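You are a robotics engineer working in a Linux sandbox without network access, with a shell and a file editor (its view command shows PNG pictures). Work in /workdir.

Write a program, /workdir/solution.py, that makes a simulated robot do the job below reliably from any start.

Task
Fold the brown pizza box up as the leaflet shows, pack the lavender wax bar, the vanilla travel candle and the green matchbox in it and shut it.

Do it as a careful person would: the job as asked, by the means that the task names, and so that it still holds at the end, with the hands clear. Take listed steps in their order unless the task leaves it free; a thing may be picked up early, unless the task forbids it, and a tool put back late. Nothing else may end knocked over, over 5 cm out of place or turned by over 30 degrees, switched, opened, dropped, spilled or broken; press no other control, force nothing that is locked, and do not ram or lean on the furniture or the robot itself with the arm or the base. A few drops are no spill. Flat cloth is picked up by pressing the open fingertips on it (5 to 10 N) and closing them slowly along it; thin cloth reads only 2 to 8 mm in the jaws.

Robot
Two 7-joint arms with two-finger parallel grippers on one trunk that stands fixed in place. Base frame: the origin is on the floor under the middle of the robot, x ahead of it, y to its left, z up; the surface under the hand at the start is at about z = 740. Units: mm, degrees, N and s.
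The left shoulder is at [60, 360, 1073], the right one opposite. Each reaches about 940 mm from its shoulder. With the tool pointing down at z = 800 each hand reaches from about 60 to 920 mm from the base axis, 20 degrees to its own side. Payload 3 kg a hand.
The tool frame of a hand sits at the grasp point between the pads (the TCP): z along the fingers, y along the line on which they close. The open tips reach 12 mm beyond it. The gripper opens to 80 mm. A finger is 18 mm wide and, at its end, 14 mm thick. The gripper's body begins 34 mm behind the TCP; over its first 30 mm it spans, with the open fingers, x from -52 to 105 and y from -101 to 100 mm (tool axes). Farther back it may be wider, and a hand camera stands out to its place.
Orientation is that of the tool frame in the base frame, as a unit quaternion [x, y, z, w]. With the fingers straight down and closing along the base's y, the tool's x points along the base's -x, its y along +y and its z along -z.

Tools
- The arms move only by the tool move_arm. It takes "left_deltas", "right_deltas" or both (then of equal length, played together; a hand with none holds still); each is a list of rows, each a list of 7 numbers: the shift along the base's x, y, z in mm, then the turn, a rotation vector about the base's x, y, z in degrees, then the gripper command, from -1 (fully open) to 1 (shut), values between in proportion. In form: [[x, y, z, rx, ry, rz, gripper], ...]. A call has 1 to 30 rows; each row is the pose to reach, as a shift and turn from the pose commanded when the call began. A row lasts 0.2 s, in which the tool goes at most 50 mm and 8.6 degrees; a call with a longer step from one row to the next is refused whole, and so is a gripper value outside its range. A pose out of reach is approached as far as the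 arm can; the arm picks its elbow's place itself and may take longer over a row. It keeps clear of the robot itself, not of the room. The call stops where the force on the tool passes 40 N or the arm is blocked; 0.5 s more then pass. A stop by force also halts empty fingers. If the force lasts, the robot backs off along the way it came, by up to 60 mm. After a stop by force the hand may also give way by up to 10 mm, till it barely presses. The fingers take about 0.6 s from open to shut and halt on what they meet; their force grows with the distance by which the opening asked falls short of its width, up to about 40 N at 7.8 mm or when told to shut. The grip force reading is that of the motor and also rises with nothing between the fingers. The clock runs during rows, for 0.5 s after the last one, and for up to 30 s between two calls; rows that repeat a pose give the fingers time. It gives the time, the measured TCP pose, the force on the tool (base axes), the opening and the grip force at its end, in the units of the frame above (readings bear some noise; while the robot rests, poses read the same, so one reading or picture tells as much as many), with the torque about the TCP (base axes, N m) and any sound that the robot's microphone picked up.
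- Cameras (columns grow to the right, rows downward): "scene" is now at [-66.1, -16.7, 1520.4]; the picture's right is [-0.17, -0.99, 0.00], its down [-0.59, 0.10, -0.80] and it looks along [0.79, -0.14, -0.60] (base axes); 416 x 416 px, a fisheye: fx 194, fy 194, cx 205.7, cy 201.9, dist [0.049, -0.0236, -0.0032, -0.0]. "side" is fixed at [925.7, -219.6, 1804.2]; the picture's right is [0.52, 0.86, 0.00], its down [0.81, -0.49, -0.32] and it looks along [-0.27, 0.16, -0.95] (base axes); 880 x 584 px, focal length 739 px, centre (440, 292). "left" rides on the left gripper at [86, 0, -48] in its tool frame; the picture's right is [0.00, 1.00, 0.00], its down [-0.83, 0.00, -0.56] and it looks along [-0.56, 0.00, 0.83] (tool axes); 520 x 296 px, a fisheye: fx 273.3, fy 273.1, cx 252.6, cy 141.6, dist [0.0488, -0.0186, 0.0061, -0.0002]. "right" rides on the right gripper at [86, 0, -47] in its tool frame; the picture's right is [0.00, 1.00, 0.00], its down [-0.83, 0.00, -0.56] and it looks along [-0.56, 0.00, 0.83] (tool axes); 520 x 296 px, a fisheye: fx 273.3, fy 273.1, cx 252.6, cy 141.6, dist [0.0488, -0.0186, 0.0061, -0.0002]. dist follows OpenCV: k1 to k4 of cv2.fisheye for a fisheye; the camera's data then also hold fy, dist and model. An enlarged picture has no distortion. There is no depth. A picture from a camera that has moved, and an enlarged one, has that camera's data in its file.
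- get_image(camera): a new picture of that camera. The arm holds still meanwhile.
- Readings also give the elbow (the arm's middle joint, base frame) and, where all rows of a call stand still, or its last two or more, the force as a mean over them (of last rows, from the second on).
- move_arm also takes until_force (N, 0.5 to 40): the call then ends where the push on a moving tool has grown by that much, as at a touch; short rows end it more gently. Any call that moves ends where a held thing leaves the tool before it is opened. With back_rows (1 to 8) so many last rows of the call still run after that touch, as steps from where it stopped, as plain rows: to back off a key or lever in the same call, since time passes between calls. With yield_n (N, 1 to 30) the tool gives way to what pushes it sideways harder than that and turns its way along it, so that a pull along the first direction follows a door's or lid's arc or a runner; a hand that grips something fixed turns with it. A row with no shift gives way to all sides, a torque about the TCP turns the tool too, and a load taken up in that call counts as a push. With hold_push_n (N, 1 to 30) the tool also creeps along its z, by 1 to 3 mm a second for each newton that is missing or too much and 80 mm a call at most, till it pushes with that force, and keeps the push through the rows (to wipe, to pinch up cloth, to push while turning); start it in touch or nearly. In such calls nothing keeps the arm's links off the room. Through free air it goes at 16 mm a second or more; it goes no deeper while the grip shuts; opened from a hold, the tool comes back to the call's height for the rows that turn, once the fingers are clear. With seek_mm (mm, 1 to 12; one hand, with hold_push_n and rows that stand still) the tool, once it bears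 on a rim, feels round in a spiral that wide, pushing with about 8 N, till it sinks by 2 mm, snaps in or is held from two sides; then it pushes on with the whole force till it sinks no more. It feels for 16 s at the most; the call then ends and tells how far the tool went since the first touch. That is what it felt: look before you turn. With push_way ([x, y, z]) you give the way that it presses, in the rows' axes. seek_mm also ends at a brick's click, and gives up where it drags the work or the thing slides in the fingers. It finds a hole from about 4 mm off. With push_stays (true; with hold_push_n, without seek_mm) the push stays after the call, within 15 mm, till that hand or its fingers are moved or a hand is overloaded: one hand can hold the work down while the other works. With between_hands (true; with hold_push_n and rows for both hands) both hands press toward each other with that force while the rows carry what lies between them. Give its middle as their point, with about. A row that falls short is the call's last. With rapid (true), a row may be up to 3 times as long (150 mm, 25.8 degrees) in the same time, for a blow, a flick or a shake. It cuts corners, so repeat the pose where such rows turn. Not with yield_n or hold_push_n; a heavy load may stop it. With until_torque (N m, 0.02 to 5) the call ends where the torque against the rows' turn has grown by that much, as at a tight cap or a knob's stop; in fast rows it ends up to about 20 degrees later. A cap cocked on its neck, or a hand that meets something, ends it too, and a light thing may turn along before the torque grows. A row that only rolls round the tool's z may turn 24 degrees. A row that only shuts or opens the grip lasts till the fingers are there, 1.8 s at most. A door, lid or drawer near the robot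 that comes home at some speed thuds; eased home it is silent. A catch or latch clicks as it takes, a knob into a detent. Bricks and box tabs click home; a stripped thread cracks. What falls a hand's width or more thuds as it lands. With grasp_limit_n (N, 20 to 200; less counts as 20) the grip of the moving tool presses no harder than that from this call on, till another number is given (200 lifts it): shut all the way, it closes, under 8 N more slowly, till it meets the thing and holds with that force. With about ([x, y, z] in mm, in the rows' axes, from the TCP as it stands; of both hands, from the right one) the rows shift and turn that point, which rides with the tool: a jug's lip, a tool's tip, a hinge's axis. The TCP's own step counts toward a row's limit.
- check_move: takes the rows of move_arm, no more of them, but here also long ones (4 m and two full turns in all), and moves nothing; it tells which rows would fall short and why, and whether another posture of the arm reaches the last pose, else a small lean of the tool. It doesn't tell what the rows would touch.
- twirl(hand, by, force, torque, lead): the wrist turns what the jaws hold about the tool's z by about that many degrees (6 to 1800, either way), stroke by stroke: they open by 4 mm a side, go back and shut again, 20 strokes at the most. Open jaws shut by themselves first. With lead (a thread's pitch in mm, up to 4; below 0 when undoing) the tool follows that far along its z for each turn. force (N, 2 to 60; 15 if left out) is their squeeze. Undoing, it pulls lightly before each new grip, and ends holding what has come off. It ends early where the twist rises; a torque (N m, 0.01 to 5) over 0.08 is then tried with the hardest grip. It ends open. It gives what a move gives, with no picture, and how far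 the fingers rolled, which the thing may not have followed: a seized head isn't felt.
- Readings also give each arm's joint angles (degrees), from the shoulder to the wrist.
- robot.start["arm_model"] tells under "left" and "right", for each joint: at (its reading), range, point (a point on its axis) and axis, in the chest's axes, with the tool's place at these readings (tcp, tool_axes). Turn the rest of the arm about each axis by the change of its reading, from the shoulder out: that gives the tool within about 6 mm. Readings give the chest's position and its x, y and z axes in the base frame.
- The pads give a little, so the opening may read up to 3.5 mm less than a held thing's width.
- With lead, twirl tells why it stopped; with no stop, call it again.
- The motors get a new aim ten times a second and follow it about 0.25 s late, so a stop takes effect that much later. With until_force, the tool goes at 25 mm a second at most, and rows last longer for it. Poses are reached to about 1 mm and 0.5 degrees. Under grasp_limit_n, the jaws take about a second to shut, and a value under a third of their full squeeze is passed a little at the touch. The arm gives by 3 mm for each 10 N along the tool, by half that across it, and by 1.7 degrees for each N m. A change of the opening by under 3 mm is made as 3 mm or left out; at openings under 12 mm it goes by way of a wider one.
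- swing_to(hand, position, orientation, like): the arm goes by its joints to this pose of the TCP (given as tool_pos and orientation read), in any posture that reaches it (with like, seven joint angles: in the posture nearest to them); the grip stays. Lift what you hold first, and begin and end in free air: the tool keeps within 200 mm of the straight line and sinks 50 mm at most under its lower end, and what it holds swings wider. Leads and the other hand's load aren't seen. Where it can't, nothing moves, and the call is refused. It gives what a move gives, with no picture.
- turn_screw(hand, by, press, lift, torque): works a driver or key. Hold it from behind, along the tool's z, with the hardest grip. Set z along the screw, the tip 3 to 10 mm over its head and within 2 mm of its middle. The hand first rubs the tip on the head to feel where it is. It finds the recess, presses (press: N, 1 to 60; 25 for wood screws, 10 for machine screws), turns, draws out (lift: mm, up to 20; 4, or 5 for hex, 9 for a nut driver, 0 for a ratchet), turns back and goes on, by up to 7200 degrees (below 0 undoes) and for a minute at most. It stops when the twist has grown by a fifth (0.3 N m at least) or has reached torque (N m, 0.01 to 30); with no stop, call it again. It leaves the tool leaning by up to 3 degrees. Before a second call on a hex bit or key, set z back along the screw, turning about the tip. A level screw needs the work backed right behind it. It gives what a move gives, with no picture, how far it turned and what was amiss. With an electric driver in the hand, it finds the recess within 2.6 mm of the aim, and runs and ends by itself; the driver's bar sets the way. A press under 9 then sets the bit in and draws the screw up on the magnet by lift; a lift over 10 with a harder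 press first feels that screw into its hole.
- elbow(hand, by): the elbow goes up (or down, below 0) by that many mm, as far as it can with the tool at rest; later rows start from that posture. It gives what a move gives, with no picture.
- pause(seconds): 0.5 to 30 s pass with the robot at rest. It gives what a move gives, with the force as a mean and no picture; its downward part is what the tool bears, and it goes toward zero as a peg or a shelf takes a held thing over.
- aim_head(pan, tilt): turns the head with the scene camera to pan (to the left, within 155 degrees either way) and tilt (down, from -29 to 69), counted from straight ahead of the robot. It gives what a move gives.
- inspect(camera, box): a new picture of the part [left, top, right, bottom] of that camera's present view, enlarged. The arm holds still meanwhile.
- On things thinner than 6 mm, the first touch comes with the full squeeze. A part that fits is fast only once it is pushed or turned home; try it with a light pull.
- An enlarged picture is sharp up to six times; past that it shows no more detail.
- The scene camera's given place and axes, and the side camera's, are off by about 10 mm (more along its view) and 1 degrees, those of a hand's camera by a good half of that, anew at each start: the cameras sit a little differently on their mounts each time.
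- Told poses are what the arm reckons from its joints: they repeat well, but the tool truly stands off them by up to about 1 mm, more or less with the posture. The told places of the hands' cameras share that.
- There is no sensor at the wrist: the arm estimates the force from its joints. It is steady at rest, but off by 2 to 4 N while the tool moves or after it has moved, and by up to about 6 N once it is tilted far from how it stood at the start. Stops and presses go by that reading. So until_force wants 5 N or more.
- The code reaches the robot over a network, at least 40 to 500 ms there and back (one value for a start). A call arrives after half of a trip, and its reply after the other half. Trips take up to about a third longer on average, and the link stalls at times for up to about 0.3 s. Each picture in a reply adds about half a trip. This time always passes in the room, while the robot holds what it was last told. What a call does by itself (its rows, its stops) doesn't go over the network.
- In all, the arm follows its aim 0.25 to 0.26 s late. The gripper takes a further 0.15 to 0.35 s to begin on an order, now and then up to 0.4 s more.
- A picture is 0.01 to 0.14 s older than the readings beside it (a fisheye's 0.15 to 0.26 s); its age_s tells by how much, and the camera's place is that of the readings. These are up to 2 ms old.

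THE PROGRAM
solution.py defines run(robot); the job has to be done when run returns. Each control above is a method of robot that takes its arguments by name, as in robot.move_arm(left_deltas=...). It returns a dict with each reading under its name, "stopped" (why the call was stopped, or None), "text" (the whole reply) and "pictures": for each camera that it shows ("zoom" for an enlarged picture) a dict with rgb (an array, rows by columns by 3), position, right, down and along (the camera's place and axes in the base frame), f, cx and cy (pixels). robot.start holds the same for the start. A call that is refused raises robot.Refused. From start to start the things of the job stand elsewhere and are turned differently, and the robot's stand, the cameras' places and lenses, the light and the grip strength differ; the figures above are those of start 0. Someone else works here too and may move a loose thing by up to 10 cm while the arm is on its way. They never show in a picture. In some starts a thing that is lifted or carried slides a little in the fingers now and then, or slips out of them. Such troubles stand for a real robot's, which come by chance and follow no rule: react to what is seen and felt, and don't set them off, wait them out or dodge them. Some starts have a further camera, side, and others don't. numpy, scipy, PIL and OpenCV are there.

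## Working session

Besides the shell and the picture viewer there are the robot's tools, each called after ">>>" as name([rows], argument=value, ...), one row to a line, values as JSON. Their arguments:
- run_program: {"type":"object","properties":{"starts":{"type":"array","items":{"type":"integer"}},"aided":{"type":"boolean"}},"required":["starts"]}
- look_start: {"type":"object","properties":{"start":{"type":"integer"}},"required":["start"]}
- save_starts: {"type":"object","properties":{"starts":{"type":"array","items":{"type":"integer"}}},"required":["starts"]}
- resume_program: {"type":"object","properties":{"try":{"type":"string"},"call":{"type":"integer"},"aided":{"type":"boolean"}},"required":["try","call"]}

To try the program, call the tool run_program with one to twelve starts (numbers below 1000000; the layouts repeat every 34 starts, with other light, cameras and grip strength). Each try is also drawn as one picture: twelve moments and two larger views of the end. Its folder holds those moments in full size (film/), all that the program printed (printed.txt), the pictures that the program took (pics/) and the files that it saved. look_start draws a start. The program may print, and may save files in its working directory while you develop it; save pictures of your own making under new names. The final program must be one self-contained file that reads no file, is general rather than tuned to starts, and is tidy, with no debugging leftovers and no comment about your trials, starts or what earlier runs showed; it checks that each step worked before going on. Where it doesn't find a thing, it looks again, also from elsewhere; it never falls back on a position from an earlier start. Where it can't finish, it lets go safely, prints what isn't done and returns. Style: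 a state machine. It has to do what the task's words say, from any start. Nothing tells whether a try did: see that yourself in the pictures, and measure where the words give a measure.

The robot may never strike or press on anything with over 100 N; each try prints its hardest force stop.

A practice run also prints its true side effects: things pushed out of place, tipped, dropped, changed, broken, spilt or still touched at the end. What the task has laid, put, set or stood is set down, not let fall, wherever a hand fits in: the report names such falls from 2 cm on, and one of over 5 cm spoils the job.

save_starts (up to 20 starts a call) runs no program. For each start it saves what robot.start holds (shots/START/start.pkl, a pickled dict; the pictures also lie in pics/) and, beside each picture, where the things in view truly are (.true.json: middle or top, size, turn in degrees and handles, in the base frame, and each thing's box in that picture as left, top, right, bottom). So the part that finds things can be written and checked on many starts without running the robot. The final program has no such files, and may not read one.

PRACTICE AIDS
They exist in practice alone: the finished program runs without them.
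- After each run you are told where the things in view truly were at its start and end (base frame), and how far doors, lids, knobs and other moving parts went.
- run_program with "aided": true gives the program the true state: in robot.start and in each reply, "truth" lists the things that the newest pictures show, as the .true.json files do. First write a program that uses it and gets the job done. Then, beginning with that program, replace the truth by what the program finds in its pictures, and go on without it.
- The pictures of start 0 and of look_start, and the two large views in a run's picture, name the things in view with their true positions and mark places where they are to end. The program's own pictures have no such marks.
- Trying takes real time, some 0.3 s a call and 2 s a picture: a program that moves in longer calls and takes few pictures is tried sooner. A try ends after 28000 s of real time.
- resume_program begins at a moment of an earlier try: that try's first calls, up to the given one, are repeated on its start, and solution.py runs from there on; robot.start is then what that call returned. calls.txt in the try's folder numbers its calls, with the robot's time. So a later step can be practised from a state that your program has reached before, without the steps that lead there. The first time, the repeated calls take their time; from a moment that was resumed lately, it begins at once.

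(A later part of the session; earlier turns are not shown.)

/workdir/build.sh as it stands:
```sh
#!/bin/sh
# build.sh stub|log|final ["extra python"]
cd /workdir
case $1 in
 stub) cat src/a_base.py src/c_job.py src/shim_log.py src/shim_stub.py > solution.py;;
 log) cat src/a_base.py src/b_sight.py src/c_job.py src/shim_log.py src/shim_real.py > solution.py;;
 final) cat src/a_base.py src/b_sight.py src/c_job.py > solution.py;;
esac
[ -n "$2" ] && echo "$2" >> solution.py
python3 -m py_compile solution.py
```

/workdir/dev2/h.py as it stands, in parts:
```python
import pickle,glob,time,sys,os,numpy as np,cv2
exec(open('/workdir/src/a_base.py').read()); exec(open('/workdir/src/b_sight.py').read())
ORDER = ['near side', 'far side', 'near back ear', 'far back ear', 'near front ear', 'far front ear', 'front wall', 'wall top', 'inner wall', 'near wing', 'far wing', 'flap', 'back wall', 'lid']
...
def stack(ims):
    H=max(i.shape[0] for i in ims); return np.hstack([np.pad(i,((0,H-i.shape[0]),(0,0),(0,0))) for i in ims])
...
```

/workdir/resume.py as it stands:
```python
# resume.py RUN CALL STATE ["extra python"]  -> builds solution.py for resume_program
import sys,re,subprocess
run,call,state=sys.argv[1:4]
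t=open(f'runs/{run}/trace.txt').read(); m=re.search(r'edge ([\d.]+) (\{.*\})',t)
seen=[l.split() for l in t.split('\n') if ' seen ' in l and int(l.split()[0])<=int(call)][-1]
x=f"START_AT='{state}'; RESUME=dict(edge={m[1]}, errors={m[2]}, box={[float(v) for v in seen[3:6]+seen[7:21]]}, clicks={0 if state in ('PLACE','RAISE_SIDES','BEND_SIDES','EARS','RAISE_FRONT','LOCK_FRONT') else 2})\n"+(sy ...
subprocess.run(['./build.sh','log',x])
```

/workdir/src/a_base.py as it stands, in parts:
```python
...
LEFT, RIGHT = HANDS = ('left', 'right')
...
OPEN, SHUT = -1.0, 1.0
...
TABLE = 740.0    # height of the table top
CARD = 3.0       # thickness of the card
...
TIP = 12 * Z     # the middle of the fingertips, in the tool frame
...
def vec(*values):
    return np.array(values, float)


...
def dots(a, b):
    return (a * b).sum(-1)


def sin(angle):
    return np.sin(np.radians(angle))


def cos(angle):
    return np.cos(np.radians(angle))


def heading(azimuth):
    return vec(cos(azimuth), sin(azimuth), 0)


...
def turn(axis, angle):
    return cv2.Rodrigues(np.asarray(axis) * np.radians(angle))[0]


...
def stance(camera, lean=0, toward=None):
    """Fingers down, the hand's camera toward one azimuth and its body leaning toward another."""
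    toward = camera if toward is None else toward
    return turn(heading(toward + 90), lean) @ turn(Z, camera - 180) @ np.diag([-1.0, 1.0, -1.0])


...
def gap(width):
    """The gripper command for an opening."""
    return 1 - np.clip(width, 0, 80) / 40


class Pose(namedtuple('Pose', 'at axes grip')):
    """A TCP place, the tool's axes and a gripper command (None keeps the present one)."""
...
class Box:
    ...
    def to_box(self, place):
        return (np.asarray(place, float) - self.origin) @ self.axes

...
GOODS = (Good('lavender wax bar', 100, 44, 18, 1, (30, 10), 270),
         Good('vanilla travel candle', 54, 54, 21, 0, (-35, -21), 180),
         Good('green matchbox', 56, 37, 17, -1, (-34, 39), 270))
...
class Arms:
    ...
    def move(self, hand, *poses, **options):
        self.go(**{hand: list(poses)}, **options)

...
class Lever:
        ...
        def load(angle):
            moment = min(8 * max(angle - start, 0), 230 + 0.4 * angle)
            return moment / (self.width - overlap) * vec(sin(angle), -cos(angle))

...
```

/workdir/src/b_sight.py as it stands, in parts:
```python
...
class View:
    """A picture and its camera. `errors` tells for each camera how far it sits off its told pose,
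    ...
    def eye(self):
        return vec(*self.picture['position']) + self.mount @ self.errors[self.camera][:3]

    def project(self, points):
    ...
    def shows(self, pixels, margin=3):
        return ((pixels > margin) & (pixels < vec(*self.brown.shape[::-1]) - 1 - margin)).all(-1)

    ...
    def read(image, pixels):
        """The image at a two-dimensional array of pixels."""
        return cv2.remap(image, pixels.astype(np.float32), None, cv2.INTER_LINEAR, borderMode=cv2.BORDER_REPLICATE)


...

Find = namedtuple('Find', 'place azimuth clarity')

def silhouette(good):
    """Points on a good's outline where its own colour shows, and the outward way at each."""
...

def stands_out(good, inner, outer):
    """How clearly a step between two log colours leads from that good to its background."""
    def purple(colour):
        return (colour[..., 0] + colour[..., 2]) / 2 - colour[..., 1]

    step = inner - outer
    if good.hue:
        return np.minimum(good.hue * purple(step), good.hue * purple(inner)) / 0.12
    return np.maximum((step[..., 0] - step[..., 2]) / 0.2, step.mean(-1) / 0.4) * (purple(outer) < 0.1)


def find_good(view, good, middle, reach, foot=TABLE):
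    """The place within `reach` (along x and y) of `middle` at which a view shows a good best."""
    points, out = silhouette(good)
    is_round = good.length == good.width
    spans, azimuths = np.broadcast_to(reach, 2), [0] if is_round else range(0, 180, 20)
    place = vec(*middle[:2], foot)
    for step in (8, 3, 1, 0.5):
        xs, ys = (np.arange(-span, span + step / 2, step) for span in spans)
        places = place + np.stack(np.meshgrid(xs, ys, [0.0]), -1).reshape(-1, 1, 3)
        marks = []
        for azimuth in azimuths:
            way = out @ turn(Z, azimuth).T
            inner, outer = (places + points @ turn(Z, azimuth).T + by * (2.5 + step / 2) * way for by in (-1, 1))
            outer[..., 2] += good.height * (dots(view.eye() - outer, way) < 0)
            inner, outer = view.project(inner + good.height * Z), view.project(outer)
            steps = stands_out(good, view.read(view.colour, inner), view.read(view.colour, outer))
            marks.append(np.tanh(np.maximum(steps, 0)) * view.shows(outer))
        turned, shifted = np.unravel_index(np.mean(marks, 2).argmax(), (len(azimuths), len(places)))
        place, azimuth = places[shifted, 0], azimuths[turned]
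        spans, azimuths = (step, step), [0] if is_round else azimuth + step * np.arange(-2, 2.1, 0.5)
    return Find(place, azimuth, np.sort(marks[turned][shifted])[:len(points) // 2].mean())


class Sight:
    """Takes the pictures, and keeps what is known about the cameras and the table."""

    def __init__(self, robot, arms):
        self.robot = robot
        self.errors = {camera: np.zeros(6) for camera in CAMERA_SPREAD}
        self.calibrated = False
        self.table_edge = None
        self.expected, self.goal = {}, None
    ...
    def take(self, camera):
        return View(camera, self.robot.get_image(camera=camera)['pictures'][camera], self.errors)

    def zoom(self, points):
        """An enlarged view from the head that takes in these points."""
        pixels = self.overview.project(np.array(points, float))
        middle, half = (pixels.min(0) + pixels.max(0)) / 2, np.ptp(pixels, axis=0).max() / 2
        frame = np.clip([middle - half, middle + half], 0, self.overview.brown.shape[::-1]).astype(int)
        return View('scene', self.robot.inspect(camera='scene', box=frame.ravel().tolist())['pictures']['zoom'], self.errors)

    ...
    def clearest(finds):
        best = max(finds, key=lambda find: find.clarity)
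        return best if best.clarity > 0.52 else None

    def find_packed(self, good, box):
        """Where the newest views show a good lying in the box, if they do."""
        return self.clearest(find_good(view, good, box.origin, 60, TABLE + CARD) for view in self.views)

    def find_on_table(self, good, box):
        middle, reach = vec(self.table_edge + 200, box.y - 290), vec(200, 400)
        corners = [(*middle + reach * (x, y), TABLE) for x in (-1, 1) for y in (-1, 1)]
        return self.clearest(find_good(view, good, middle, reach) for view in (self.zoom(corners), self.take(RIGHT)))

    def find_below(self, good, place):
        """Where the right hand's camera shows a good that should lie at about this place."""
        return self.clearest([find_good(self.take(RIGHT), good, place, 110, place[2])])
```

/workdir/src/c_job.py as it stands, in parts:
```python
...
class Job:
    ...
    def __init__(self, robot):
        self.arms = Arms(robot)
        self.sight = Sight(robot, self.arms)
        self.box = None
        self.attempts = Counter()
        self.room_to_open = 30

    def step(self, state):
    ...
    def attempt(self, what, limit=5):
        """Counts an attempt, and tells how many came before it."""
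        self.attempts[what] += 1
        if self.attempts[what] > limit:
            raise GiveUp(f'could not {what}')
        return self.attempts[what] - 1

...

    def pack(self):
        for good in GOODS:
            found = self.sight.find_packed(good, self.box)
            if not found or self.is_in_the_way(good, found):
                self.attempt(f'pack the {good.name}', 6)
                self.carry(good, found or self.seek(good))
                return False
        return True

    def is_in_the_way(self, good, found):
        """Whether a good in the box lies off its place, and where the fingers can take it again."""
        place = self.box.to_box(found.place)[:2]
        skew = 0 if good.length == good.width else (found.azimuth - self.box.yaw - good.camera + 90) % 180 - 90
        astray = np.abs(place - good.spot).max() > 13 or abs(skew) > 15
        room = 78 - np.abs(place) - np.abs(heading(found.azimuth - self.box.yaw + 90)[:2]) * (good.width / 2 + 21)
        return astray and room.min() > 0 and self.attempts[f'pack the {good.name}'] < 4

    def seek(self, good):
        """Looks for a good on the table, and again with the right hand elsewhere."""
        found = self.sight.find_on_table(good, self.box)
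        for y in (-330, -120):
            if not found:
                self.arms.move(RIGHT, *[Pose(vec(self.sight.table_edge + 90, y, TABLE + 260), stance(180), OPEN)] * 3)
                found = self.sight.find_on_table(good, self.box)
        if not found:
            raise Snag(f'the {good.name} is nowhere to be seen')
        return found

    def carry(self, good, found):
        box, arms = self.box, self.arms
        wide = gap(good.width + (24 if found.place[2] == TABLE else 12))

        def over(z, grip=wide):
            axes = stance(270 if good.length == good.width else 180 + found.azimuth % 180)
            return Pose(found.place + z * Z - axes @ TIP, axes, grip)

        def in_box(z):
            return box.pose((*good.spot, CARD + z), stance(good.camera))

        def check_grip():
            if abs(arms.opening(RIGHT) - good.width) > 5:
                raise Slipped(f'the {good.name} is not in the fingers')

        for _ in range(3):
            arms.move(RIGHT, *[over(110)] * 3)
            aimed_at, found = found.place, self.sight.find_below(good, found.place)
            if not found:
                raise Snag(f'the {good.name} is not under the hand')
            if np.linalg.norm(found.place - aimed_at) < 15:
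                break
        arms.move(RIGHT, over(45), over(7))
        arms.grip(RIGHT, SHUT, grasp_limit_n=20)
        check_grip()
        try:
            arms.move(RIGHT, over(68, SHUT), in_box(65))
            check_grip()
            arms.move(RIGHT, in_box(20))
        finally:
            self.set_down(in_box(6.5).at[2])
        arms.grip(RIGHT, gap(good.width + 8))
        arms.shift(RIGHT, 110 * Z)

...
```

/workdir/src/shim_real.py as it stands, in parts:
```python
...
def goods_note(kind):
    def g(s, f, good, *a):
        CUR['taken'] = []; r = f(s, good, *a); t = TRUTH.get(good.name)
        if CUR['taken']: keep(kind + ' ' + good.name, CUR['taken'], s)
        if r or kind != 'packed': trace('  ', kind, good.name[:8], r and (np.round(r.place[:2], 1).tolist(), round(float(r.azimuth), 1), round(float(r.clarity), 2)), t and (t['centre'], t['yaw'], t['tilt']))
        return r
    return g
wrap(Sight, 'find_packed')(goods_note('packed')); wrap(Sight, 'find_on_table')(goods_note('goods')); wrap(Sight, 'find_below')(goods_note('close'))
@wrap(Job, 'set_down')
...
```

View /workdir/v/a.png

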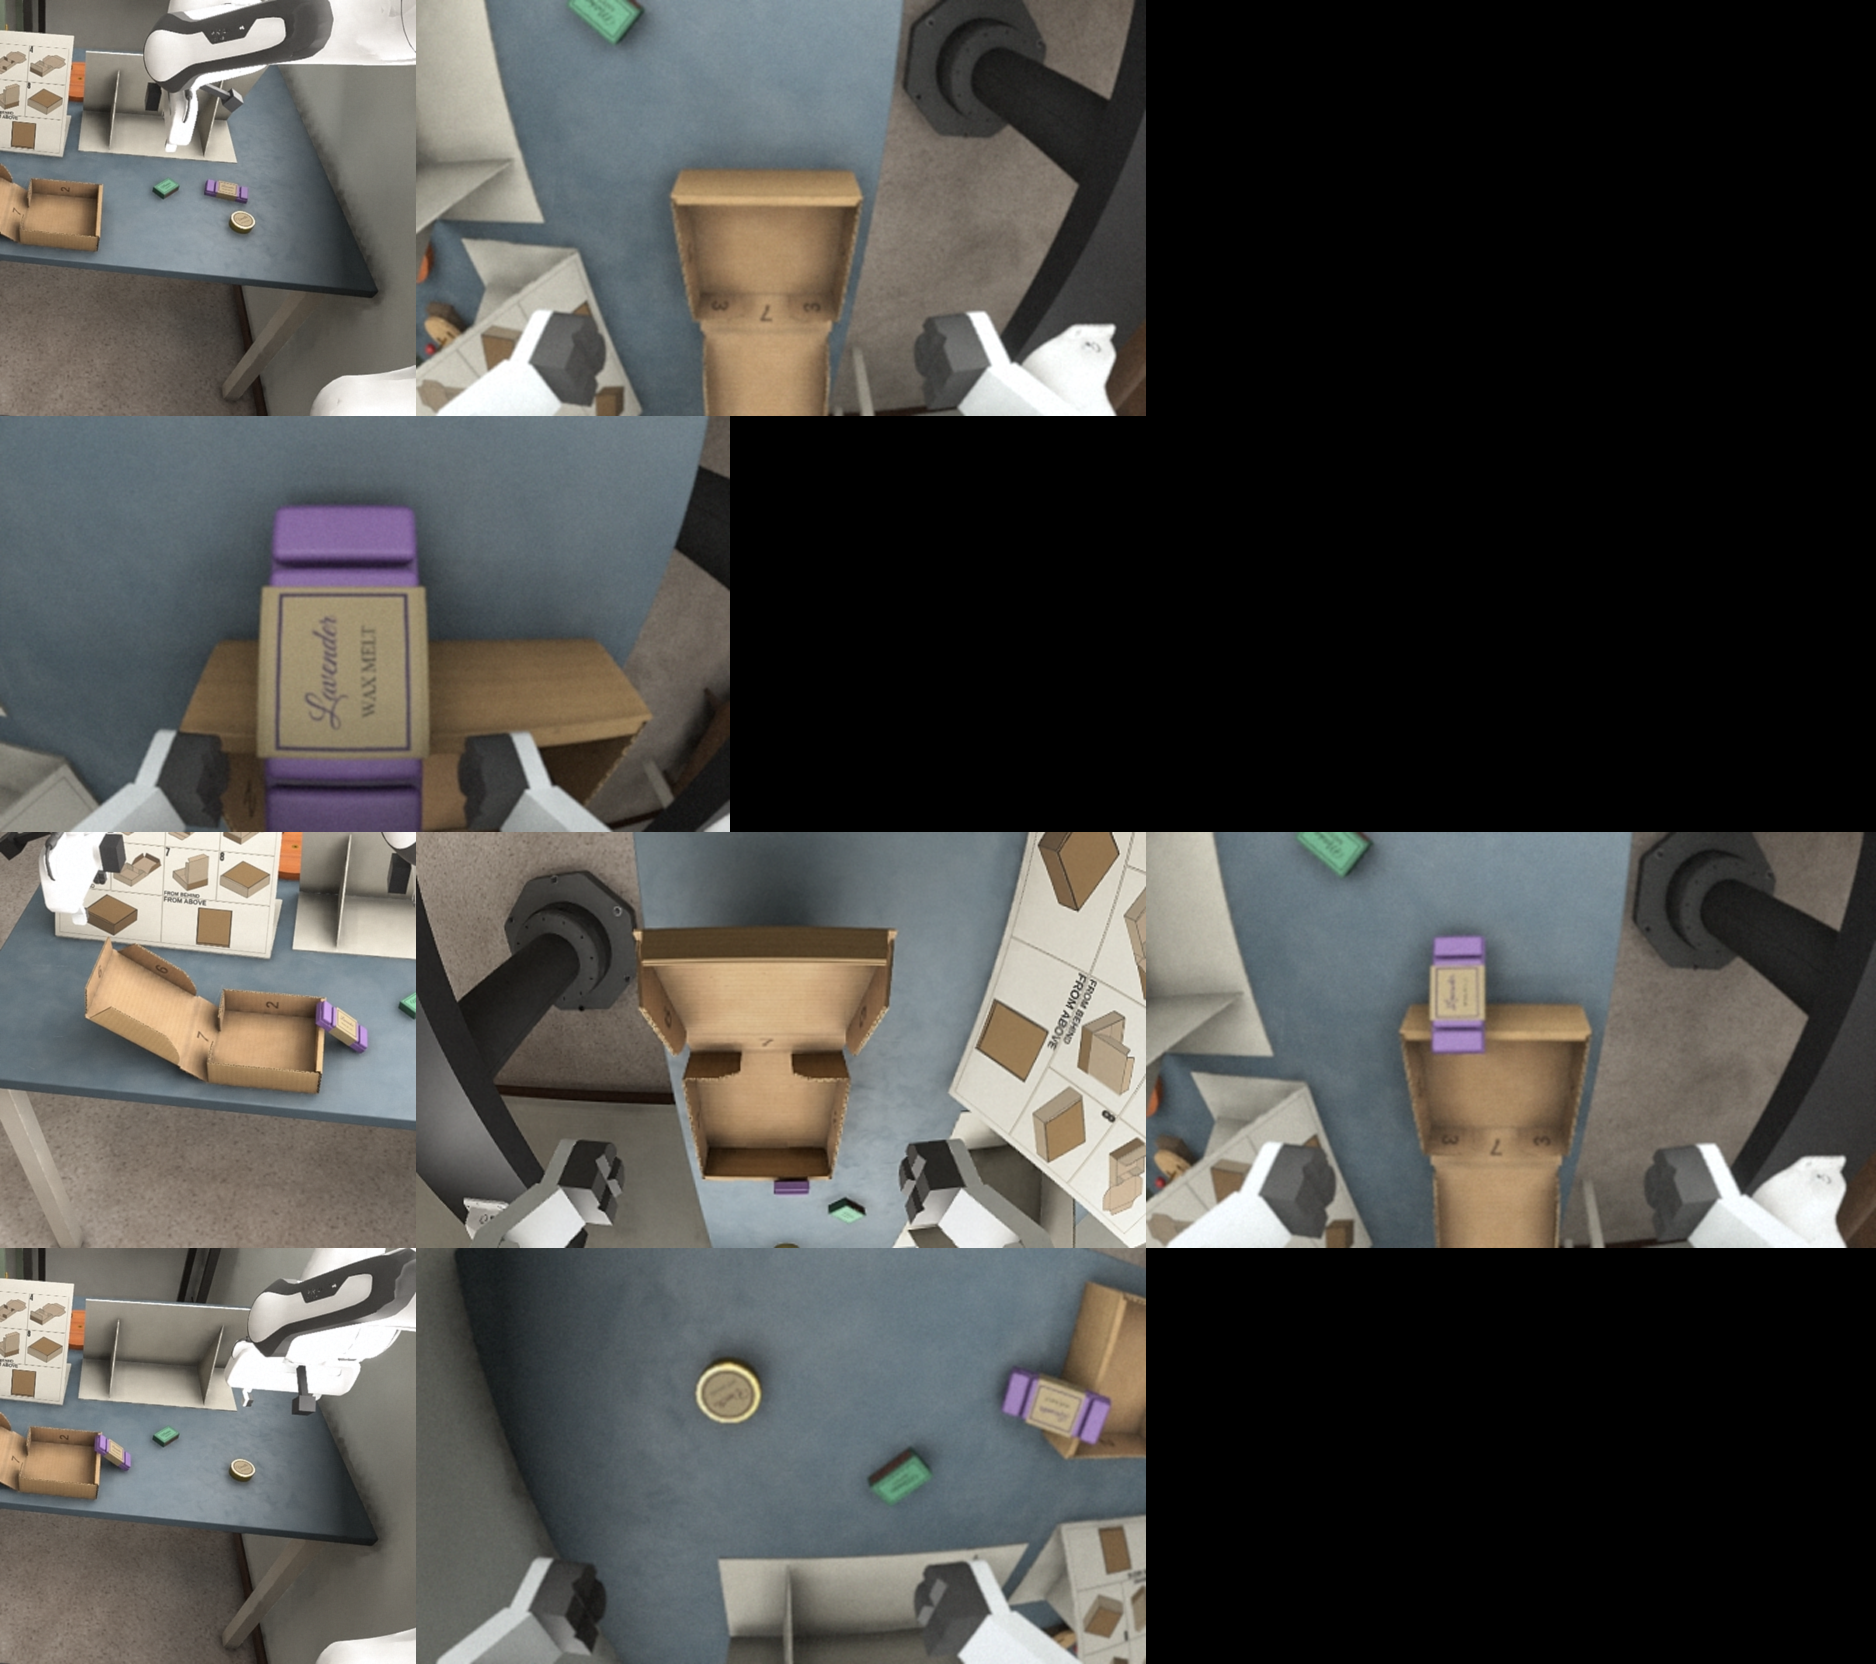

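```bash
cd /workdir; cp -r src /tmp/src_ctx8; cat dev2/h.py | head -40; python3 - <<'E'
import re
p='src/b_sight.py'; s=open(p).read()
a=s.index('def find_good('); b=s.index('class Sight:')
s=s[:a]+'''def find_good(view, good, middle, reach, foot=TABLE, tilt=0):
    """The place within `reach` (along x and y) of `middle` at which a view shows a good best, if it
    rests at the height `foot` and slopes down by `tilt` toward its azimuth."""
    points, out = silhouette(good)
    alike = good.length == good.width and not tilt
    spans, azimuths = np.broadcast_to(reach, 2), [0] if alike else range(0, 360 if tilt else 180, 20)
    place = vec(*middle[:2], foot + good.length / 2 * sin(tilt))
    for step in (8, 3, 1, 0.5):
        xs, ys = (np.arange(-span, span + step / 2, step) for span in spans)
        places = place + np.stack(np.meshgrid(xs, ys, [0.0]), -1).reshape(-1, 1, 3)
        marks = []
        for azimuth in azimuths:
            axes = turn(Z, azimuth) @ turn(Y, tilt)
            way, up = out @ axes.T, good.height * axes[:, 2]
            inner, outer = (places + points @ axes.T + by * (2.5 + step / 2) * way for by in (-1, 1))
            outer[dots(view.eye() - outer, way) < 0] += up
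            inner, outer = view.project(inner + up), view.project(outer)
            steps = stands_out(good, view.read(view.colour, inner), view.read(view.colour, outer))
            marks.append(np.tanh(np.maximum(steps, 0)) * view.shows(outer))
        turned, shifted = np.unravel_index(np.mean(marks, 2).argmax(), (len(azimuths), len(places)))
        place, azimuth = places[shifted, 0], azimuths[turned]
        spans, azimuths = (step, step), [0] if alike else azimuth + step * np.arange(-2, 2.1, 0.5)
    return Find(place, azimuth, foot, tilt, np.sort(marks[turned][shifted])[:len(points) // 2].mean())


'''+s[b:]
s=s.replace("Find = namedtuple('Find', 'place azimuth clarity')","Find = namedtuple('Find', 'place azimuth foot tilt clarity')  # `place` is the middle of the good's underside")
open(p,'w').write(s)
E
cat > dev2/t8.py <<'E'
# t8.py RUNDIR k goodindex : tilted search on each view of a look
import sys,pickle,time
exec(open('src/a_base.py').read()); exec(open('src/b_sight.py').read())
for a in sys.argv[1:]:
    run,k,g=a.split(':'); L=pickle.load(open(f'runs/{run}/look{int(k):02d}.pkl','rb')); good=GOODS[int(g)]
    t=L['T'].get(good.name); b=L['T']['box']; print(a,L['kind'],t and (t['centre'],t['yaw'],t['tilt']))
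    for cam,p in L['views'].items():
        v=View('scene' if cam=='zoom' else cam,p,L['errors']); t0=time.time()
        fs=[find_good(v,good,vec(*b['centre']),(100,150),TABLE+1,tilt) for tilt in (0,20,35,50,65,90)]
        print('  ',cam[:1],' | '.join(f"{f.tilt}: {f.place[0]:.0f},{f.place[1]:.0f} a{f.azimuth:.0f} {f.clarity:.2f}" for f in fs),f'{time.time()-t0:.1f}s')
E
python3 dev2/t8.py 075_start22:5:0 075_start22:7:0 075_start22:8:0 075_start22:5:1 075_start22:5:2
```

```text
import pickle,glob,time,sys,os,numpy as np,cv2
exec(open('/workdir/src/a_base.py').read()); exec(open('/workdir/src/b_sight.py').read())
ORDER = ['near side', 'far side', 'near back ear', 'far back ear', 'near front ear', 'far front ear', 'front wall', 'wall top', 'inner wall', 'near wing', 'far wing', 'flap', 'back wall', 'lid']
def line(b): return f'{b.x:6.1f} {b.y:6.1f} {b.yaw:5.1f} | ' + ' '.join(f'{b[k]:3.0f}' for k in ORDER)
def looks(run): return [pickle.load(open(f,'rb')) for f in sorted(glob.glob(f'/workdir/runs/{run}/look*.pkl'))]
def truth(L):
    T=L['T']; t=T['box']; ang={k:T[k]['now'] if k in T else 0.0 for k in PANELS if k!='floor'}
    b0=Box(0,0,0,ang); A=[(0,0)]; B=[t['centre'][:2]]
    for k,uv in (('back wall',(0,86.5)),('front wall',(0,-86.5)),('near side',(-81.5,0)),('far side',(81.5,0)),('lid',(0,134.7)),('flap',(0,297.6)),('wall top',(0,-134.6))):
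        if k in T and T[k]['n']>=L['n']-4: A.append(b0.locate(k,*uv)[:2]); B.append(T[k]['pivot'][:2])
    A=np.array(A,float);B=np.array(B,float)
    if len(A)<3: return Box(*t['centre'][:2],t['yaw'],ang)
    a=A-A.mean(0);b=B-B.mean(0); yaw=np.degrees(np.arctan2((a[:,0]*b[:,1]-a[:,1]*b[:,0]).sum(),(a*b).sum()))
    o=B.mean(0)-turn(Z,yaw)[:2,:2]@A.mean(0); return Box(*o,yaw,ang)
def views(L,errors): return [View('scene' if k=='zoom' else k,p,errors) for k,p in L['views'].items() if k!='scene']
def fresh(): return {c:np.zeros(6) for c in ('scene',LEFT,RIGHT)}
def draw(vs,box,s=2,reach=None):
    out=[]
    for e in edges_in(vs,box):
        im=cv2.resize(e.view.picture['rgb'][:,:,::-1],None,fx=s,fy=s,interpolation=cv2.INTER_CUBIC); sup=e.support()
        for p,r,u in zip(e.pixels,e.rim,sup):
            cv2.circle(im,tuple(int(round(x*16)) for x in (p+.5)*s-.5),20,((0,255,0) if r else (255,255,0)) if u>0 else ((0,0,255) if r else (255,0,255)),-1,cv2.LINE_AA,4)
        out.append(im)
    return out
def stack(ims):
    H=max(i.shape[0] for i in ims); return np.hstack([np.pad(i,((0,H-i.shape[0]),(0,0),(0,0))) for i in ims])
def vstack(ims):
    W=max(i.shape[1] for i in ims); return np.vstack([np.pad(i,((0,0),(0,W-i.shape[1]),(0,0))) for i in ims])
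RUNS=[os.path.basename(d) for d in sorted(glob.glob('/workdir/runs/06[0-7]_start*')) if os.path.exists(d+'/look07.pkl') and pickle.load(open(d+'/look01.pkl','rb'))['kind']=='survey']
RUNS=[r for r in RUNS if r!='061_start4']
075_start22:5:0 follow ([645.0, -66.0, 778.0], -89.0, 38)
   z 0: 664,-63 a47 0.36 | 20: 652,-58 a248 0.61 | 35: 642,-56 a265 0.87 | 50: 630,-50 a272 0.48 | 65: 626,-30 a341 0.00 | 90: 626,-45 a133 0.00 0.3s
   l 0: 679,-110 a-18 0.00 | 20: 646,-70 a275 0.51 | 35: 646,-44 a274 0.46 | 50: 643,-12 a273 0.00 | 65: 642,-57 a277 0.00 | 90: 650,-88 a271 0.00 0.4s
   r 0: 647,-61 a85 0.36 | 20: 645,-56 a268 0.93 | 35: 643,-59 a270 0.96 | 50: 642,-62 a272 0.96 | 65: 640,-67 a274 0.45 | 90: 646,-38 a250 0.00 0.4s
075_start22:7:0 goods lavender wax bar ([645.0, -66.0, 778.0], -89.0, 38)
   z 0: 664,-63 a48 0.39 | 20: 652,-58 a249 0.64 | 35: 644,-56 a265 0.77 | 50: 630,-48 a273 0.28 | 65: 627,-33 a346 0.09 | 90: 627,-44 a134 0.00 0.3s
   r 0: 650,-54 a84 0.11 | 20: 648,-56 a264 0.47 | 35: 644,-60 a270 0.95 | 50: 638,-66 a278 0.91 | 65: 633,-70 a282 0.68 | 90: 624,-65 a307 0.16 0.4s
075_start22:8:0 goods lavender wax bar ([645.0, -66.0, 778.0], -89.0, 38)
   z 0: 664,-62 a47 0.40 | 20: 652,-58 a250 0.64 | 35: 644,-56 a266 0.77 | 50: 630,-48 a274 0.27 | 65: 626,-32 a345 0.09 | 90: 626,-44 a133 0.00 0.3s
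   r 0: 652,-56 a82 0.44 | 20: 649,-57 a260 0.86 | 35: 644,-58 a268 0.97 | 50: 636,-60 a274 0.69 | 65: 629,-46 a42 0.31 | 90: 645,-60 a128 0.14 0.4s
075_start22:5:1 follow ([650.0, -362.0, 751.0], -59.0, 0)
   z 0: 538,-8 a0 0.30 | 20: 526,-9 a349 0.49 | 35: 522,-23 a58 0.43 | 50: 516,-28 a56 0.47 | 65: 511,172 a344 0.53 | 90: 530,-45 a62 0.66 0.4s
   l 0: 554,-50 a0 0.60 | 20: 669,145 a257 0.79 | 35: 558,148 a290 0.79 | 50: 662,24 a267 0.57 | 65: 682,12 a254 0.74 | 90: 559,157 a271 0.76 0.5s
   r 0: 550,-24 a0 0.30 | 20: 556,-38 a112 0.47 | 35: 548,-38 a78 0.51 | 50: 546,-46 a37 0.43 | 65: 534,-47 a38 0.45 | 90: 538,-54 a67 0.67 0.5s
075_start22:5:2 follow ([746.0, -196.0, 748.0], -45.0, 0)
   z 0: 666,-72 a167 0.14 | 20: 641,-70 a343 0.13 | 35: 625,-64 a-12 0.16 | 50: 614,-64 a-10 0.15 | 65: 652,-58 a246 0.16 | 90: 662,-80 a131 0.17 0.3s
   l 0: 676,-47 a101 0.24 | 20: 673,136 a198 0.23 | 35: 676,142 a210 0.18 | 50: 714,-107 a331 0.01 | 65: 706,-98 a332 0.01 | 90: 673,-36 a92 0.09 0.4s
   r 0: 649,-52 a3 0.12 | 20: 649,-64 a96 0.20 | 35: 636,-60 a19 0.16 | 50: 630,-64 a30 0.13 | 65: 623,-70 a24 0.09 | 90: 625,-52 a308 0.08 0.4s
```

```bash
cd /workdir; python3 - <<'E'
p='src/b_sight.py'; s=open(p).read()
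a=s.index('def find_good('); b=s.index('class Sight:')
s=s[:a]+'''def find_good(views, good, middle, reach, foot=TABLE, tilt=0):
    """The place within `reach` (along x and y) of `middle` at which the views show a good best, if it
    rests at the height `foot` and slopes down by `tilt` toward its azimuth."""
    points, out = silhouette(good)

    def marks_in(view, places, azimuth, margin):
        axes = turn(Z, azimuth) @ turn(Y, tilt)
        way, up = out @ axes.T, good.height * axes[:, 2]
        inner, outer = (places + points @ axes.T + by * way for by in (-margin, margin))
        outer[dots(view.eye() - outer, way) < 0] += up
        inner, outer = view.project(inner + up), view.project(outer)
        steps = stands_out(good, view.read(view.colour, inner), view.read(view.colour, outer))
        return np.tanh(np.maximum(steps, 0)) * view.shows(outer)

    alike = good.length == good.width and not tilt
    spans, azimuths = np.broadcast_to(reach, 2), [0] if alike else range(0, 360 if tilt else 180, 20)
    place = vec(*middle[:2], foot + good.length / 2 * sin(tilt))
    for step in (8, 3, 1, 0.5):
        xs, ys = (np.arange(-span, span + step / 2, step) for span in spans)
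        places = place + np.stack(np.meshgrid(xs, ys, [0.0]), -1).reshape(-1, 1, 3)
        marks = np.array([np.hstack([marks_in(view, places, azimuth, 2.5 + step / 2) for view in views])
                          for azimuth in azimuths])
        turned, shifted = np.unravel_index(marks.mean(2).argmax(), marks.shape[:2])
        place, azimuth = places[shifted, 0], azimuths[turned]
        spans, azimuths = (step, step), [0] if alike else azimuth + step * np.arange(-2, 2.1, 0.5)
    return Find(place, azimuth, foot, tilt, np.sort(marks[turned, shifted])[:marks.shape[2] // 2].mean())


'''+s[b:]
a=s.index('    def find_packed(')
s=s[:a]+'''    def find_packed(self, good, box):
        """Where the newest views show a good lying in the box, if they do."""
        return self.clearest(find_good([view], good, box.origin, 60, TABLE + CARD) for view in self.views)

    def find_on_table(self, good, box):
        middle, reach = vec(self.table_edge + 200, box.y - 290), vec(200, 400)
        corners = [(*middle + reach * (x, y), TABLE) for x in (-1, 1) for y in (-1, 1)]
        return self.clearest(find_good([view], good, middle, reach) for view in (self.zoom(corners), self.take(RIGHT)))

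    def find_leaning(self, good, box):
        """Where the newest views show a good that has fallen against a wall or onto another good."""
        views = [view for view in self.views if view.camera != LEFT]
        return self.clearest(find_good(views, good, box.origin, 140, TABLE + CARD, tilt) for tilt in range(15, 76, 10))

    def find_below(self, good, found):
        """Where the right hand's camera now shows a good that was found before."""
        return self.clearest([find_good([self.take(RIGHT)], good, found.place, 110, found.foot, found.tilt)])
'''
open(p,'w').write(s)
E
cat > dev2/t8.py <<'E'
# t8.py RUNDIR:k:goodindex : tilted search on zoom+right of a look
import sys,pickle,time
exec(open('src/a_base.py').read()); exec(open('src/b_sight.py').read())
for a in sys.argv[1:]:
    run,k,g=a.split(':'); L=pickle.load(open(f'runs/{run}/look{int(k):02d}.pkl','rb')); good=GOODS[int(g)]
    t=L['T'].get(good.name); b=L['T']['box']; print(a,L['kind'],t and (t['centre'],t['yaw'],t['tilt']))
    V={cam:View('scene' if cam=='zoom' else cam,p,L['errors']) for cam,p in L['views'].items()}
    for cams in (('zoom','right'),('left','right'),('zoom','left')):
        if not all(c in V for c in cams): continue
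        t0=time.time()
        fs=[find_good([V[c] for c in cams],good,vec(*b['centre']),140,TABLE+3,tilt) for tilt in range(15,76,10)]
        print('  ',cams[0][0]+cams[1][0],' | '.join(f"{f.tilt}: {f.place[0]:.0f},{f.place[1]:.0f} a{f.azimuth:.0f} {f.clarity:.2f}" for f in fs),f'{time.time()-t0:.1f}s')
E
python3 dev2/t8.py 075_start22:5:0 075_start22:7:0 075_start22:5:1 075_start22:5:2
```

```text
075_start22:5:0 follow ([645.0, -66.0, 778.0], -89.0, 38)
   zr 15: 644,-55 a267 0.39 | 25: 644,-56 a268 0.74 | 35: 642,-58 a270 0.78 | 45: 642,-60 a270 0.39 | 55: 640,-64 a270 0.35 | 65: 640,-68 a272 0.15 | 75: 638,-60 a281 0.00 1.2s
   lr 15: 646,-56 a270 0.13 | 25: 645,-60 a270 0.66 | 35: 644,-57 a271 0.44 | 45: 642,-62 a276 0.21 | 55: 641,-64 a276 0.20 | 65: 640,-54 a277 0.22 | 75: 637,-63 a285 0.10 1.3s
   zl 15: 655,-62 a254 0.09 | 25: 644,-55 a270 0.42 | 35: 644,-55 a270 0.52 | 45: 637,-52 a281 0.02 | 55: 626,-44 a278 0.00 | 65: 649,-68 a262 0.00 | 75: 641,-66 a278 0.00 1.2s
075_start22:7:0 goods lavender wax bar ([645.0, -66.0, 778.0], -89.0, 38)
   zr 15: 654,-62 a254 0.30 | 25: 646,-56 a264 0.72 | 35: 642,-59 a268 0.68 | 45: 640,-62 a272 0.16 | 55: 636,-68 a281 0.14 | 65: 632,-72 a282 0.10 | 75: 640,-74 a268 0.03 1.2s
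075_start22:5:1 follow ([650.0, -362.0, 751.0], -59.0, 0)
   zr 15: 640,-80 a320 0.14 | 25: 544,-22 a64 0.19 | 35: 544,-28 a66 0.21 | 45: 543,-34 a66 0.17 | 55: 542,-37 a65 0.23 | 65: 542,-40 a62 0.24 | 75: 529,166 a20 0.25 1.7s
   lr 15: 557,-37 a114 0.52 | 25: 552,-38 a78 0.45 | 35: 552,-38 a86 0.37 | 45: 551,-40 a81 0.27 | 55: 544,-42 a58 0.26 | 65: 531,-42 a26 0.24 | 75: 702,-34 a154 0.31 1.7s
   zl 15: 678,-40 a252 0.33 | 25: 552,-22 a116 0.20 | 35: 552,-29 a93 0.21 | 45: 548,-34 a74 0.21 | 55: 528,-27 a41 0.25 | 65: 522,-26 a34 0.26 | 75: 560,-41 a89 0.31 1.6s
075_start22:5:2 follow ([746.0, -196.0, 748.0], -45.0, 0)
   zr 15: 640,-62 a92 0.08 | 25: 648,-66 a95 0.07 | 35: 638,-64 a90 0.09 | 45: 637,-78 a61 0.06 | 55: 620,-68 a6 0.05 | 65: 649,-57 a248 0.08 | 75: 652,-50 a274 0.13 1.2s
   lr 15: 555,-31 a66 0.06 | 25: 554,-32 a35 0.08 | 35: 552,-31 a32 0.06 | 45: 548,-22 a356 0.05 | 55: 538,-24 a-2 0.04 | 65: 704,-92 a332 0.02 | 75: 730,-91 a235 0.01 1.2s
   zl 15: 561,134 a225 0.04 | 25: 634,-54 a91 0.01 | 35: 550,-16 a-11 0.02 | 45: 616,-64 a352 0.00 | 55: 538,7 a299 0.02 | 65: 706,-94 a330 0.00 | 75: 730,-92 a238 0.00 1.1s
```

```bash
cd /workdir; python3 - <<'E'
p='src/b_sight.py'; s=open(p).read()
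def rep(a,b):
    global s
    assert s.count(a)==1,(a,s.count(a)); s=s.replace(a,b)
rep("Find = namedtuple('Find', 'place azimuth foot tilt clarity')  # `place` is the middle of the good's underside","Find = namedtuple('Find', 'place azimuth foot tilt clarity')")
rep("""        inner, outer = (places + points @ axes.T + by * way for by in (-margin, margin))
        outer[dots(view.eye() - outer, way) < 0] += up
        inner, outer = view.project(inner + up), view.project(outer)
""","""        inner, outer = (places + points @ axes.T + up / 2 + by * way for by in (-margin, margin))
        outer[dots(view.eye() - outer, way) > 0] -= up
        inner, outer = view.project(inner), view.project(outer)
""")
rep("[0] if alike else range(0, 360 if tilt else 180, 20)","[90] if alike else range(0, 360 if tilt else 180, 20)")
rep("[0] if alike else azimuth + step","[90] if alike else azimuth + step")
rep("foot + good.length / 2 * sin(tilt))","foot + standing_height(good, tilt) / 2)")
rep("def stands_out(",'''def standing_height(good, tilt):
    return good.length * sin(tilt) + good.height * cos(tilt)


def stands_out(''')
a=s.index('    def find_packed('); b=s.index('    def find_on_table(')
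s=s[:a]+'''    def find_at_box(self, good, box):
        """Where the newest views show a good lying in the box or leaning on one of its walls."""
        head, _, right = self.views
        lying = [find_good([view], good, box.origin, 60, TABLE + CARD) for view in self.views]
        leaning = [find_good([head, right], good, box.origin, 140, TABLE + CARD, tilt) for tilt in range(25, 76, 10)]
        return self.clearest(lying + leaning)

'''+s[b:]
a=s.index('    def find_leaning('); b=s.index('    def find_below(')
s=s[:a]+s[b:]
open(p,'w').write(s)

p='src/c_job.py'; s=open(p).read()
a=s.index('    def pack(self):'); b=s.index('    def seek(')
s=s[:a]+'''    def pack(self):
        for good in [good for good in GOODS if good not in self.packed]:
            found = self.sight.find_at_box(good, self.box)
            if not found or not self.lies_well(good, found):
                self.attempt(f'pack the {good.name}', 6)
                self.carry(good, found or self.seek(good))
                return False
            self.packed.add(good)
        return True

    def lies_well(self, good, found):
        """Whether a good is in the box and under its rim, and either at its place or out of the fingers' reach."""
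        place = self.box.to_box(found.place)[:2]
        if np.abs(place).max() > 78 or standing_height(good, found.tilt) > 42:
            return False
        skew = 0 if good.length == good.width else (found.azimuth - self.box.yaw - good.camera + 90) % 180 - 90
        astray = np.abs(place - good.spot).max() > 13 or abs(skew) > 15
        room = 78 - np.abs(place) - np.abs(heading(found.azimuth - self.box.yaw + 90)[:2]) * (good.width / 2 + 21)
        return not astray or room.min() < 0 or self.attempts[f'pack the {good.name}'] > 3

'''+s[b:]
rep("        self.attempts = Counter()\n","        self.attempts = Counter()\n        self.packed = set()\n")
rep("""        wide = gap(good.width + (24 if found.place[2] == TABLE else 12))

        def over(z, grip=wide):
            axes = stance(270 if good.length == good.width else 180 + found.azimuth % 180)
            return Pose(found.place + z * Z - axes @ TIP, axes, grip)
""","""        wide = gap(good.width + (24 if found.foot == TABLE else 12))
        hanging = (standing_height(good, found.tilt) - good.height) / 2

        def over(z, grip=wide):
            axes = stance(180 + found.azimuth % 180)
            return Pose(found.place + (z - good.height / 2) * Z - axes @ TIP, axes, grip)
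""")
rep("self.sight.find_below(good, found.place)","self.sight.find_below(good, found)")
rep("over(68, SHUT), in_box(65))","over(68, SHUT), in_box(65 + hanging))")
rep("arms.move(RIGHT, in_box(20))","arms.move(RIGHT, in_box(20 + hanging))")
open(p,'w').write(s)
p='src/shim_real.py'; s=open(p).read()
s=s.replace("'find_packed'","'find_at_box'").replace("round(float(r.azimuth), 1), round(float(r.clarity), 2))","round(float(r.azimuth), 1), r.tilt, round(float(r.clarity), 2))")
open(p,'w').write(s)
E
cat > dev2/t9.py <<'E'
# find_at_box on all PACK looks of a run: flat best vs leaning best
import sys,pickle,glob
exec(open('src/a_base.py').read()); exec(open('src/b_sight.py').read())
for d in sorted(glob.glob(f'runs/{sys.argv[1]}_start*')):
    out=[]
    for f in sorted(glob.glob(d+'/look*.pkl')):
        L=pickle.load(open(f,'rb'))
        if L['kind']!='follow' or L['state']!='PACK': continue
        V=[View('scene' if c=='zoom' else c,L['views'][c],L['errors']) for c in ('zoom','left','right')]
        o=vec(*L['T']['box']['centre'])
        for g in GOODS:
            t=L['T'][g.name]; inside=np.abs(vec(*t['centre'])-o)[:2].max()<80
            fl=max((find_good([v],g,o,60,TABLE+3) for v in V),key=lambda f:f.clarity)
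            le=max((find_good(V[::2],g,o,140,TABLE+3,tilt) for tilt in range(25,76,10)),key=lambda f:f.clarity)
            if inside: out.append(f"{g.name[0]}:{fl.clarity:.2f}/{le.clarity:.2f}"+('!' if le.clarity>fl.clarity or np.linalg.norm(fl.place-t['centre'])>6 else ''))
            elif max(fl.clarity,le.clarity)>0.35: out.append(f"({g.name[0]}:{fl.clarity:.2f}/{le.clarity:.2f})")
    print(d[5:],' '.join(out),flush=True)
E
time python3 dev2/t9.py 071
```

```text
071_start18 l:0.93/0.12 l:0.94/0.15 v:0.96/0.33 (g:0.36/0.12) l:0.93/0.12 v:0.92/0.46 g:0.86/0.38
071_start21 l:0.96/0.12 l:0.96/0.07 v:0.95/0.33 (g:0.36/0.14) l:0.96/0.13 v:0.95/0.42 g:0.90/0.42
071_start22 l:0.95/0.14 l:0.95/0.15 v:0.96/0.32 (g:0.40/0.10) l:0.95/0.15 v:0.95/0.42 g:0.88/0.41
071_start24 l:0.94/0.15 l:0.94/0.14 v:0.96/0.30 (g:0.38/0.13) l:0.95/0.19 v:0.93/0.43 g:0.87/0.40
071_start26 l:0.96/0.15 l:0.96/0.16 v:0.95/0.34 (g:0.36/0.10) l:0.97/0.15 v:0.95/0.36 l:0.96/0.17 v:0.93/0.48 g:0.90/0.42
071_start40 
071_start42 l:0.95/0.17 l:0.96/0.22 v:0.96/0.43 l:0.95/0.16 v:0.93/0.48 g:0.87/0.40
071_start44 l:0.96/0.16 l:0.96/0.16 v:0.95/0.36 (g:0.38/0.13) l:0.96/0.16 v:0.92/0.47 g:0.88/0.43
071_start45 l:0.96/0.13 l:0.96/0.16 v:0.95/0.50 (g:0.36/0.12) l:0.95/0.15 v:0.89/0.53 g:0.88/0.40
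071_start47 l:0.95/0.15 l:0.96/0.13 v:0.96/0.35 (g:0.37/0.15) l:0.96/0.15 v:0.95/0.43 g:0.89/0.45
071_start49 l:0.94/0.13 l:0.94/0.12 v:0.95/0.37 (g:0.38/0.15) l:0.93/0.13 v:0.96/0.47 g:0.86/0.40
071_start51 l:0.95/0.18 l:0.95/0.19 v:0.95/0.33 (g:0.39/0.14) l:0.95/0.20 v:0.93/0.38 g:0.88/0.38
real	2m4.255s
user	2m3.433s
sys	0m0.306s
```

```bash
cd /workdir; python3 resume.py 071_start22 518 PACK "DROPS.update(lavender=[-105,-68],vanilla=[-98,-70],green=[-92,-25]); STOP_AT='SHUT_LID'"; sed -i "s/self.attempt(f'pack the {good.name}', 6)/self.attempt(f'pack the {good.name}', 7)/" src/c_job.py solution.py
```

```text
(no output)
```

>>> resume_program(try="071_start22", call=518, aided=true)

```text
start 22: the program ran to its end; ended at 982 s after 117 calls; force stops 0; side effects: order tin was dropped, not set down; vanilla travel candle was let fall 6 cm into its place; green matchbox was let fall 3 cm into its place; picture: runs/076_start22/film.png
truly, at the start (base frame, mm): brown pizza box middle [639.0, 37.0, 741.0], turned 11.0 degrees; lavender wax bar middle [755.0, -343.0, 749.0], turned -101.0 degrees; brown pizza box inside top [639.0, 39.0, 743.0], turned 11.0 degrees; vanilla travel candle middle [650.0, -362.0, 751.0], turned -59.0 degrees; green matchbox middle [746.0, -196.0, 748.0], turned -45.0 degrees; brown pizza box left side middle [535.0, 17.0, 741.0], turned to 0.0 degrees (shut 90.0, open 0.0); brown pizza box left back ear middle [515.0, 126.0, 741.0], turned to 0.0 degrees (shut 90.0, open 0.0); brown pizza box back wall middle [618.0, 146.0, 741.0], turned to -0.0 degrees (shut 90.0, open 0.0); brown pizza box left front ear middle [557.0, -93.0, 741.0], turned to -0.0 degrees (shut 90.0, open 0.0); brown pizza box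 left lid wing middle [504.0, 235.0, 741.0], turned to 0.0 degrees (shut 90.0, open 0.0); brown pizza box lid middle [598.0, 250.0, 741.0], turned to 0.0 degrees (shut 90.0, open 0.0); brown pizza box front wall middle [660.0, -71.0, 741.0], turned to -0.0 degrees (shut 90.0, open 0.0); brown pizza box wall top middle [665.0, -98.0, 741.0], turned to -0.0 degrees (shut 90.0, open 0.0); brown pizza box right side middle [743.0, 57.0, 741.0], turned to 0.0 degrees (shut 90.0, open 0.0); brown pizza box right back ear middle [722.0, 166.0, 741.0], turned to 0.0 degrees (shut 90.0, open 0.0); brown pizza box inner wall middle [670.0, -125.0, 741.0], turned to 0.0 degrees (shut 90.0, open 0.0)
truly, at the end (base frame, mm): brown pizza box middle [616.0, 54.0, 741.0], turned 1.0 degrees; lavender wax bar middle [645.0, 66.0, 752.0], turned -90.0 degrees; brown pizza box inside top [616.0, 56.0, 743.0], turned 1.0 degrees; vanilla travel candle middle [584.0, 27.0, 754.0], turned -57.0 degrees; green matchbox middle [582.0, 28.0, 773.0], turned 91.0 degrees; brown pizza box lid flap middle [614.0, 317.0, 875.0], turned to 60.8 degrees (shut 90.0, open 0.0); brown pizza box right lid wing middle [689.0, 243.0, 829.0], turned to 97.4 degrees (shut 90.0, open 0.0); brown pizza box left lid wing middle [539.0, 241.0, 829.0], turned to 95.1 degrees (shut 90.0, open 0.0); brown pizza box lid middle [614.0, 249.0, 812.0], turned to -1.4 degrees (shut 90.0, open 0.0); brown pizza box wall top middle [617.0, -30.0, 790.0], turned to 88.4 degrees (shut 90.0, open 0.0); brown pizza box front wall middle [617.0, -33.0, 766.0], turned to 89.4 degrees (shut 90.0, open 0.0); brown pizza box inner wall middle [617.0, -26.0, 766.0], turned to 90.7 degrees (shut 90.0, open 0.0); brown pizza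 box back wall middle [615.0, 161.0, 755.0], turned to 33.9 degrees (shut 90.0, open 0.0); brown pizza box right back ear middle [670.0, 137.0, 766.0], turned to 90.8 degrees (shut 90.0, open 0.0); brown pizza box left back ear middle [561.0, 137.0, 766.0], turned to 88.9 degrees (shut 90.0, open 0.0); brown pizza box left side middle [535.0, 53.0, 766.0], turned to 89.1 degrees (shut 90.0, open 0.0)
truly, parts that move: brown pizza box left side turns from 90 (shut) to 0 (open) degrees: 0 at the start, 0 to 89.1 on the way, 89.1 at the end; brown pizza box left back ear turns from 90 (shut) to 0 (open) degrees: 0 at the start, 0 to 88.9 on the way, 88.9 at the end; brown pizza box back wall turns from 90 (shut) to 0 (open) degrees: -0 at the start, -0 to 34.9 on the way, 33.9 at the end; brown pizza box left front ear turns from 90 (shut) to 0 (open) degrees: -0 at the start, -0 to 89.6 on the way, 89.6 at the end; brown pizza box left lid wing turns from 90 (shut) to 0 (open) degrees: 0 at the start, 0 to 95.2 on the way, 95.1 at the end; brown pizza box lid turns from 90 (shut) to 0 (open) degrees: 0 at the start, -1.4 to 0 on the way, -1.4 at the end; brown pizza box front wall turns from 90 (shut) to 0 (open) degrees: -0 at the start, -0 to 89.4 on the way, 89.4 at the end; brown pizza box wall top turns from 90 (shut) to 0 (open) degrees: -0 at the start, -0 to 88.5 on the way, 88.4 at the end
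packing the goods: dropped on purpose
packing the goods: dropped on purpose
packing the goods: dropped on purpose
packing the goods: dropped on purpose
packing the goods: dropped on purpose
packing the goods: dropped on purpose
```

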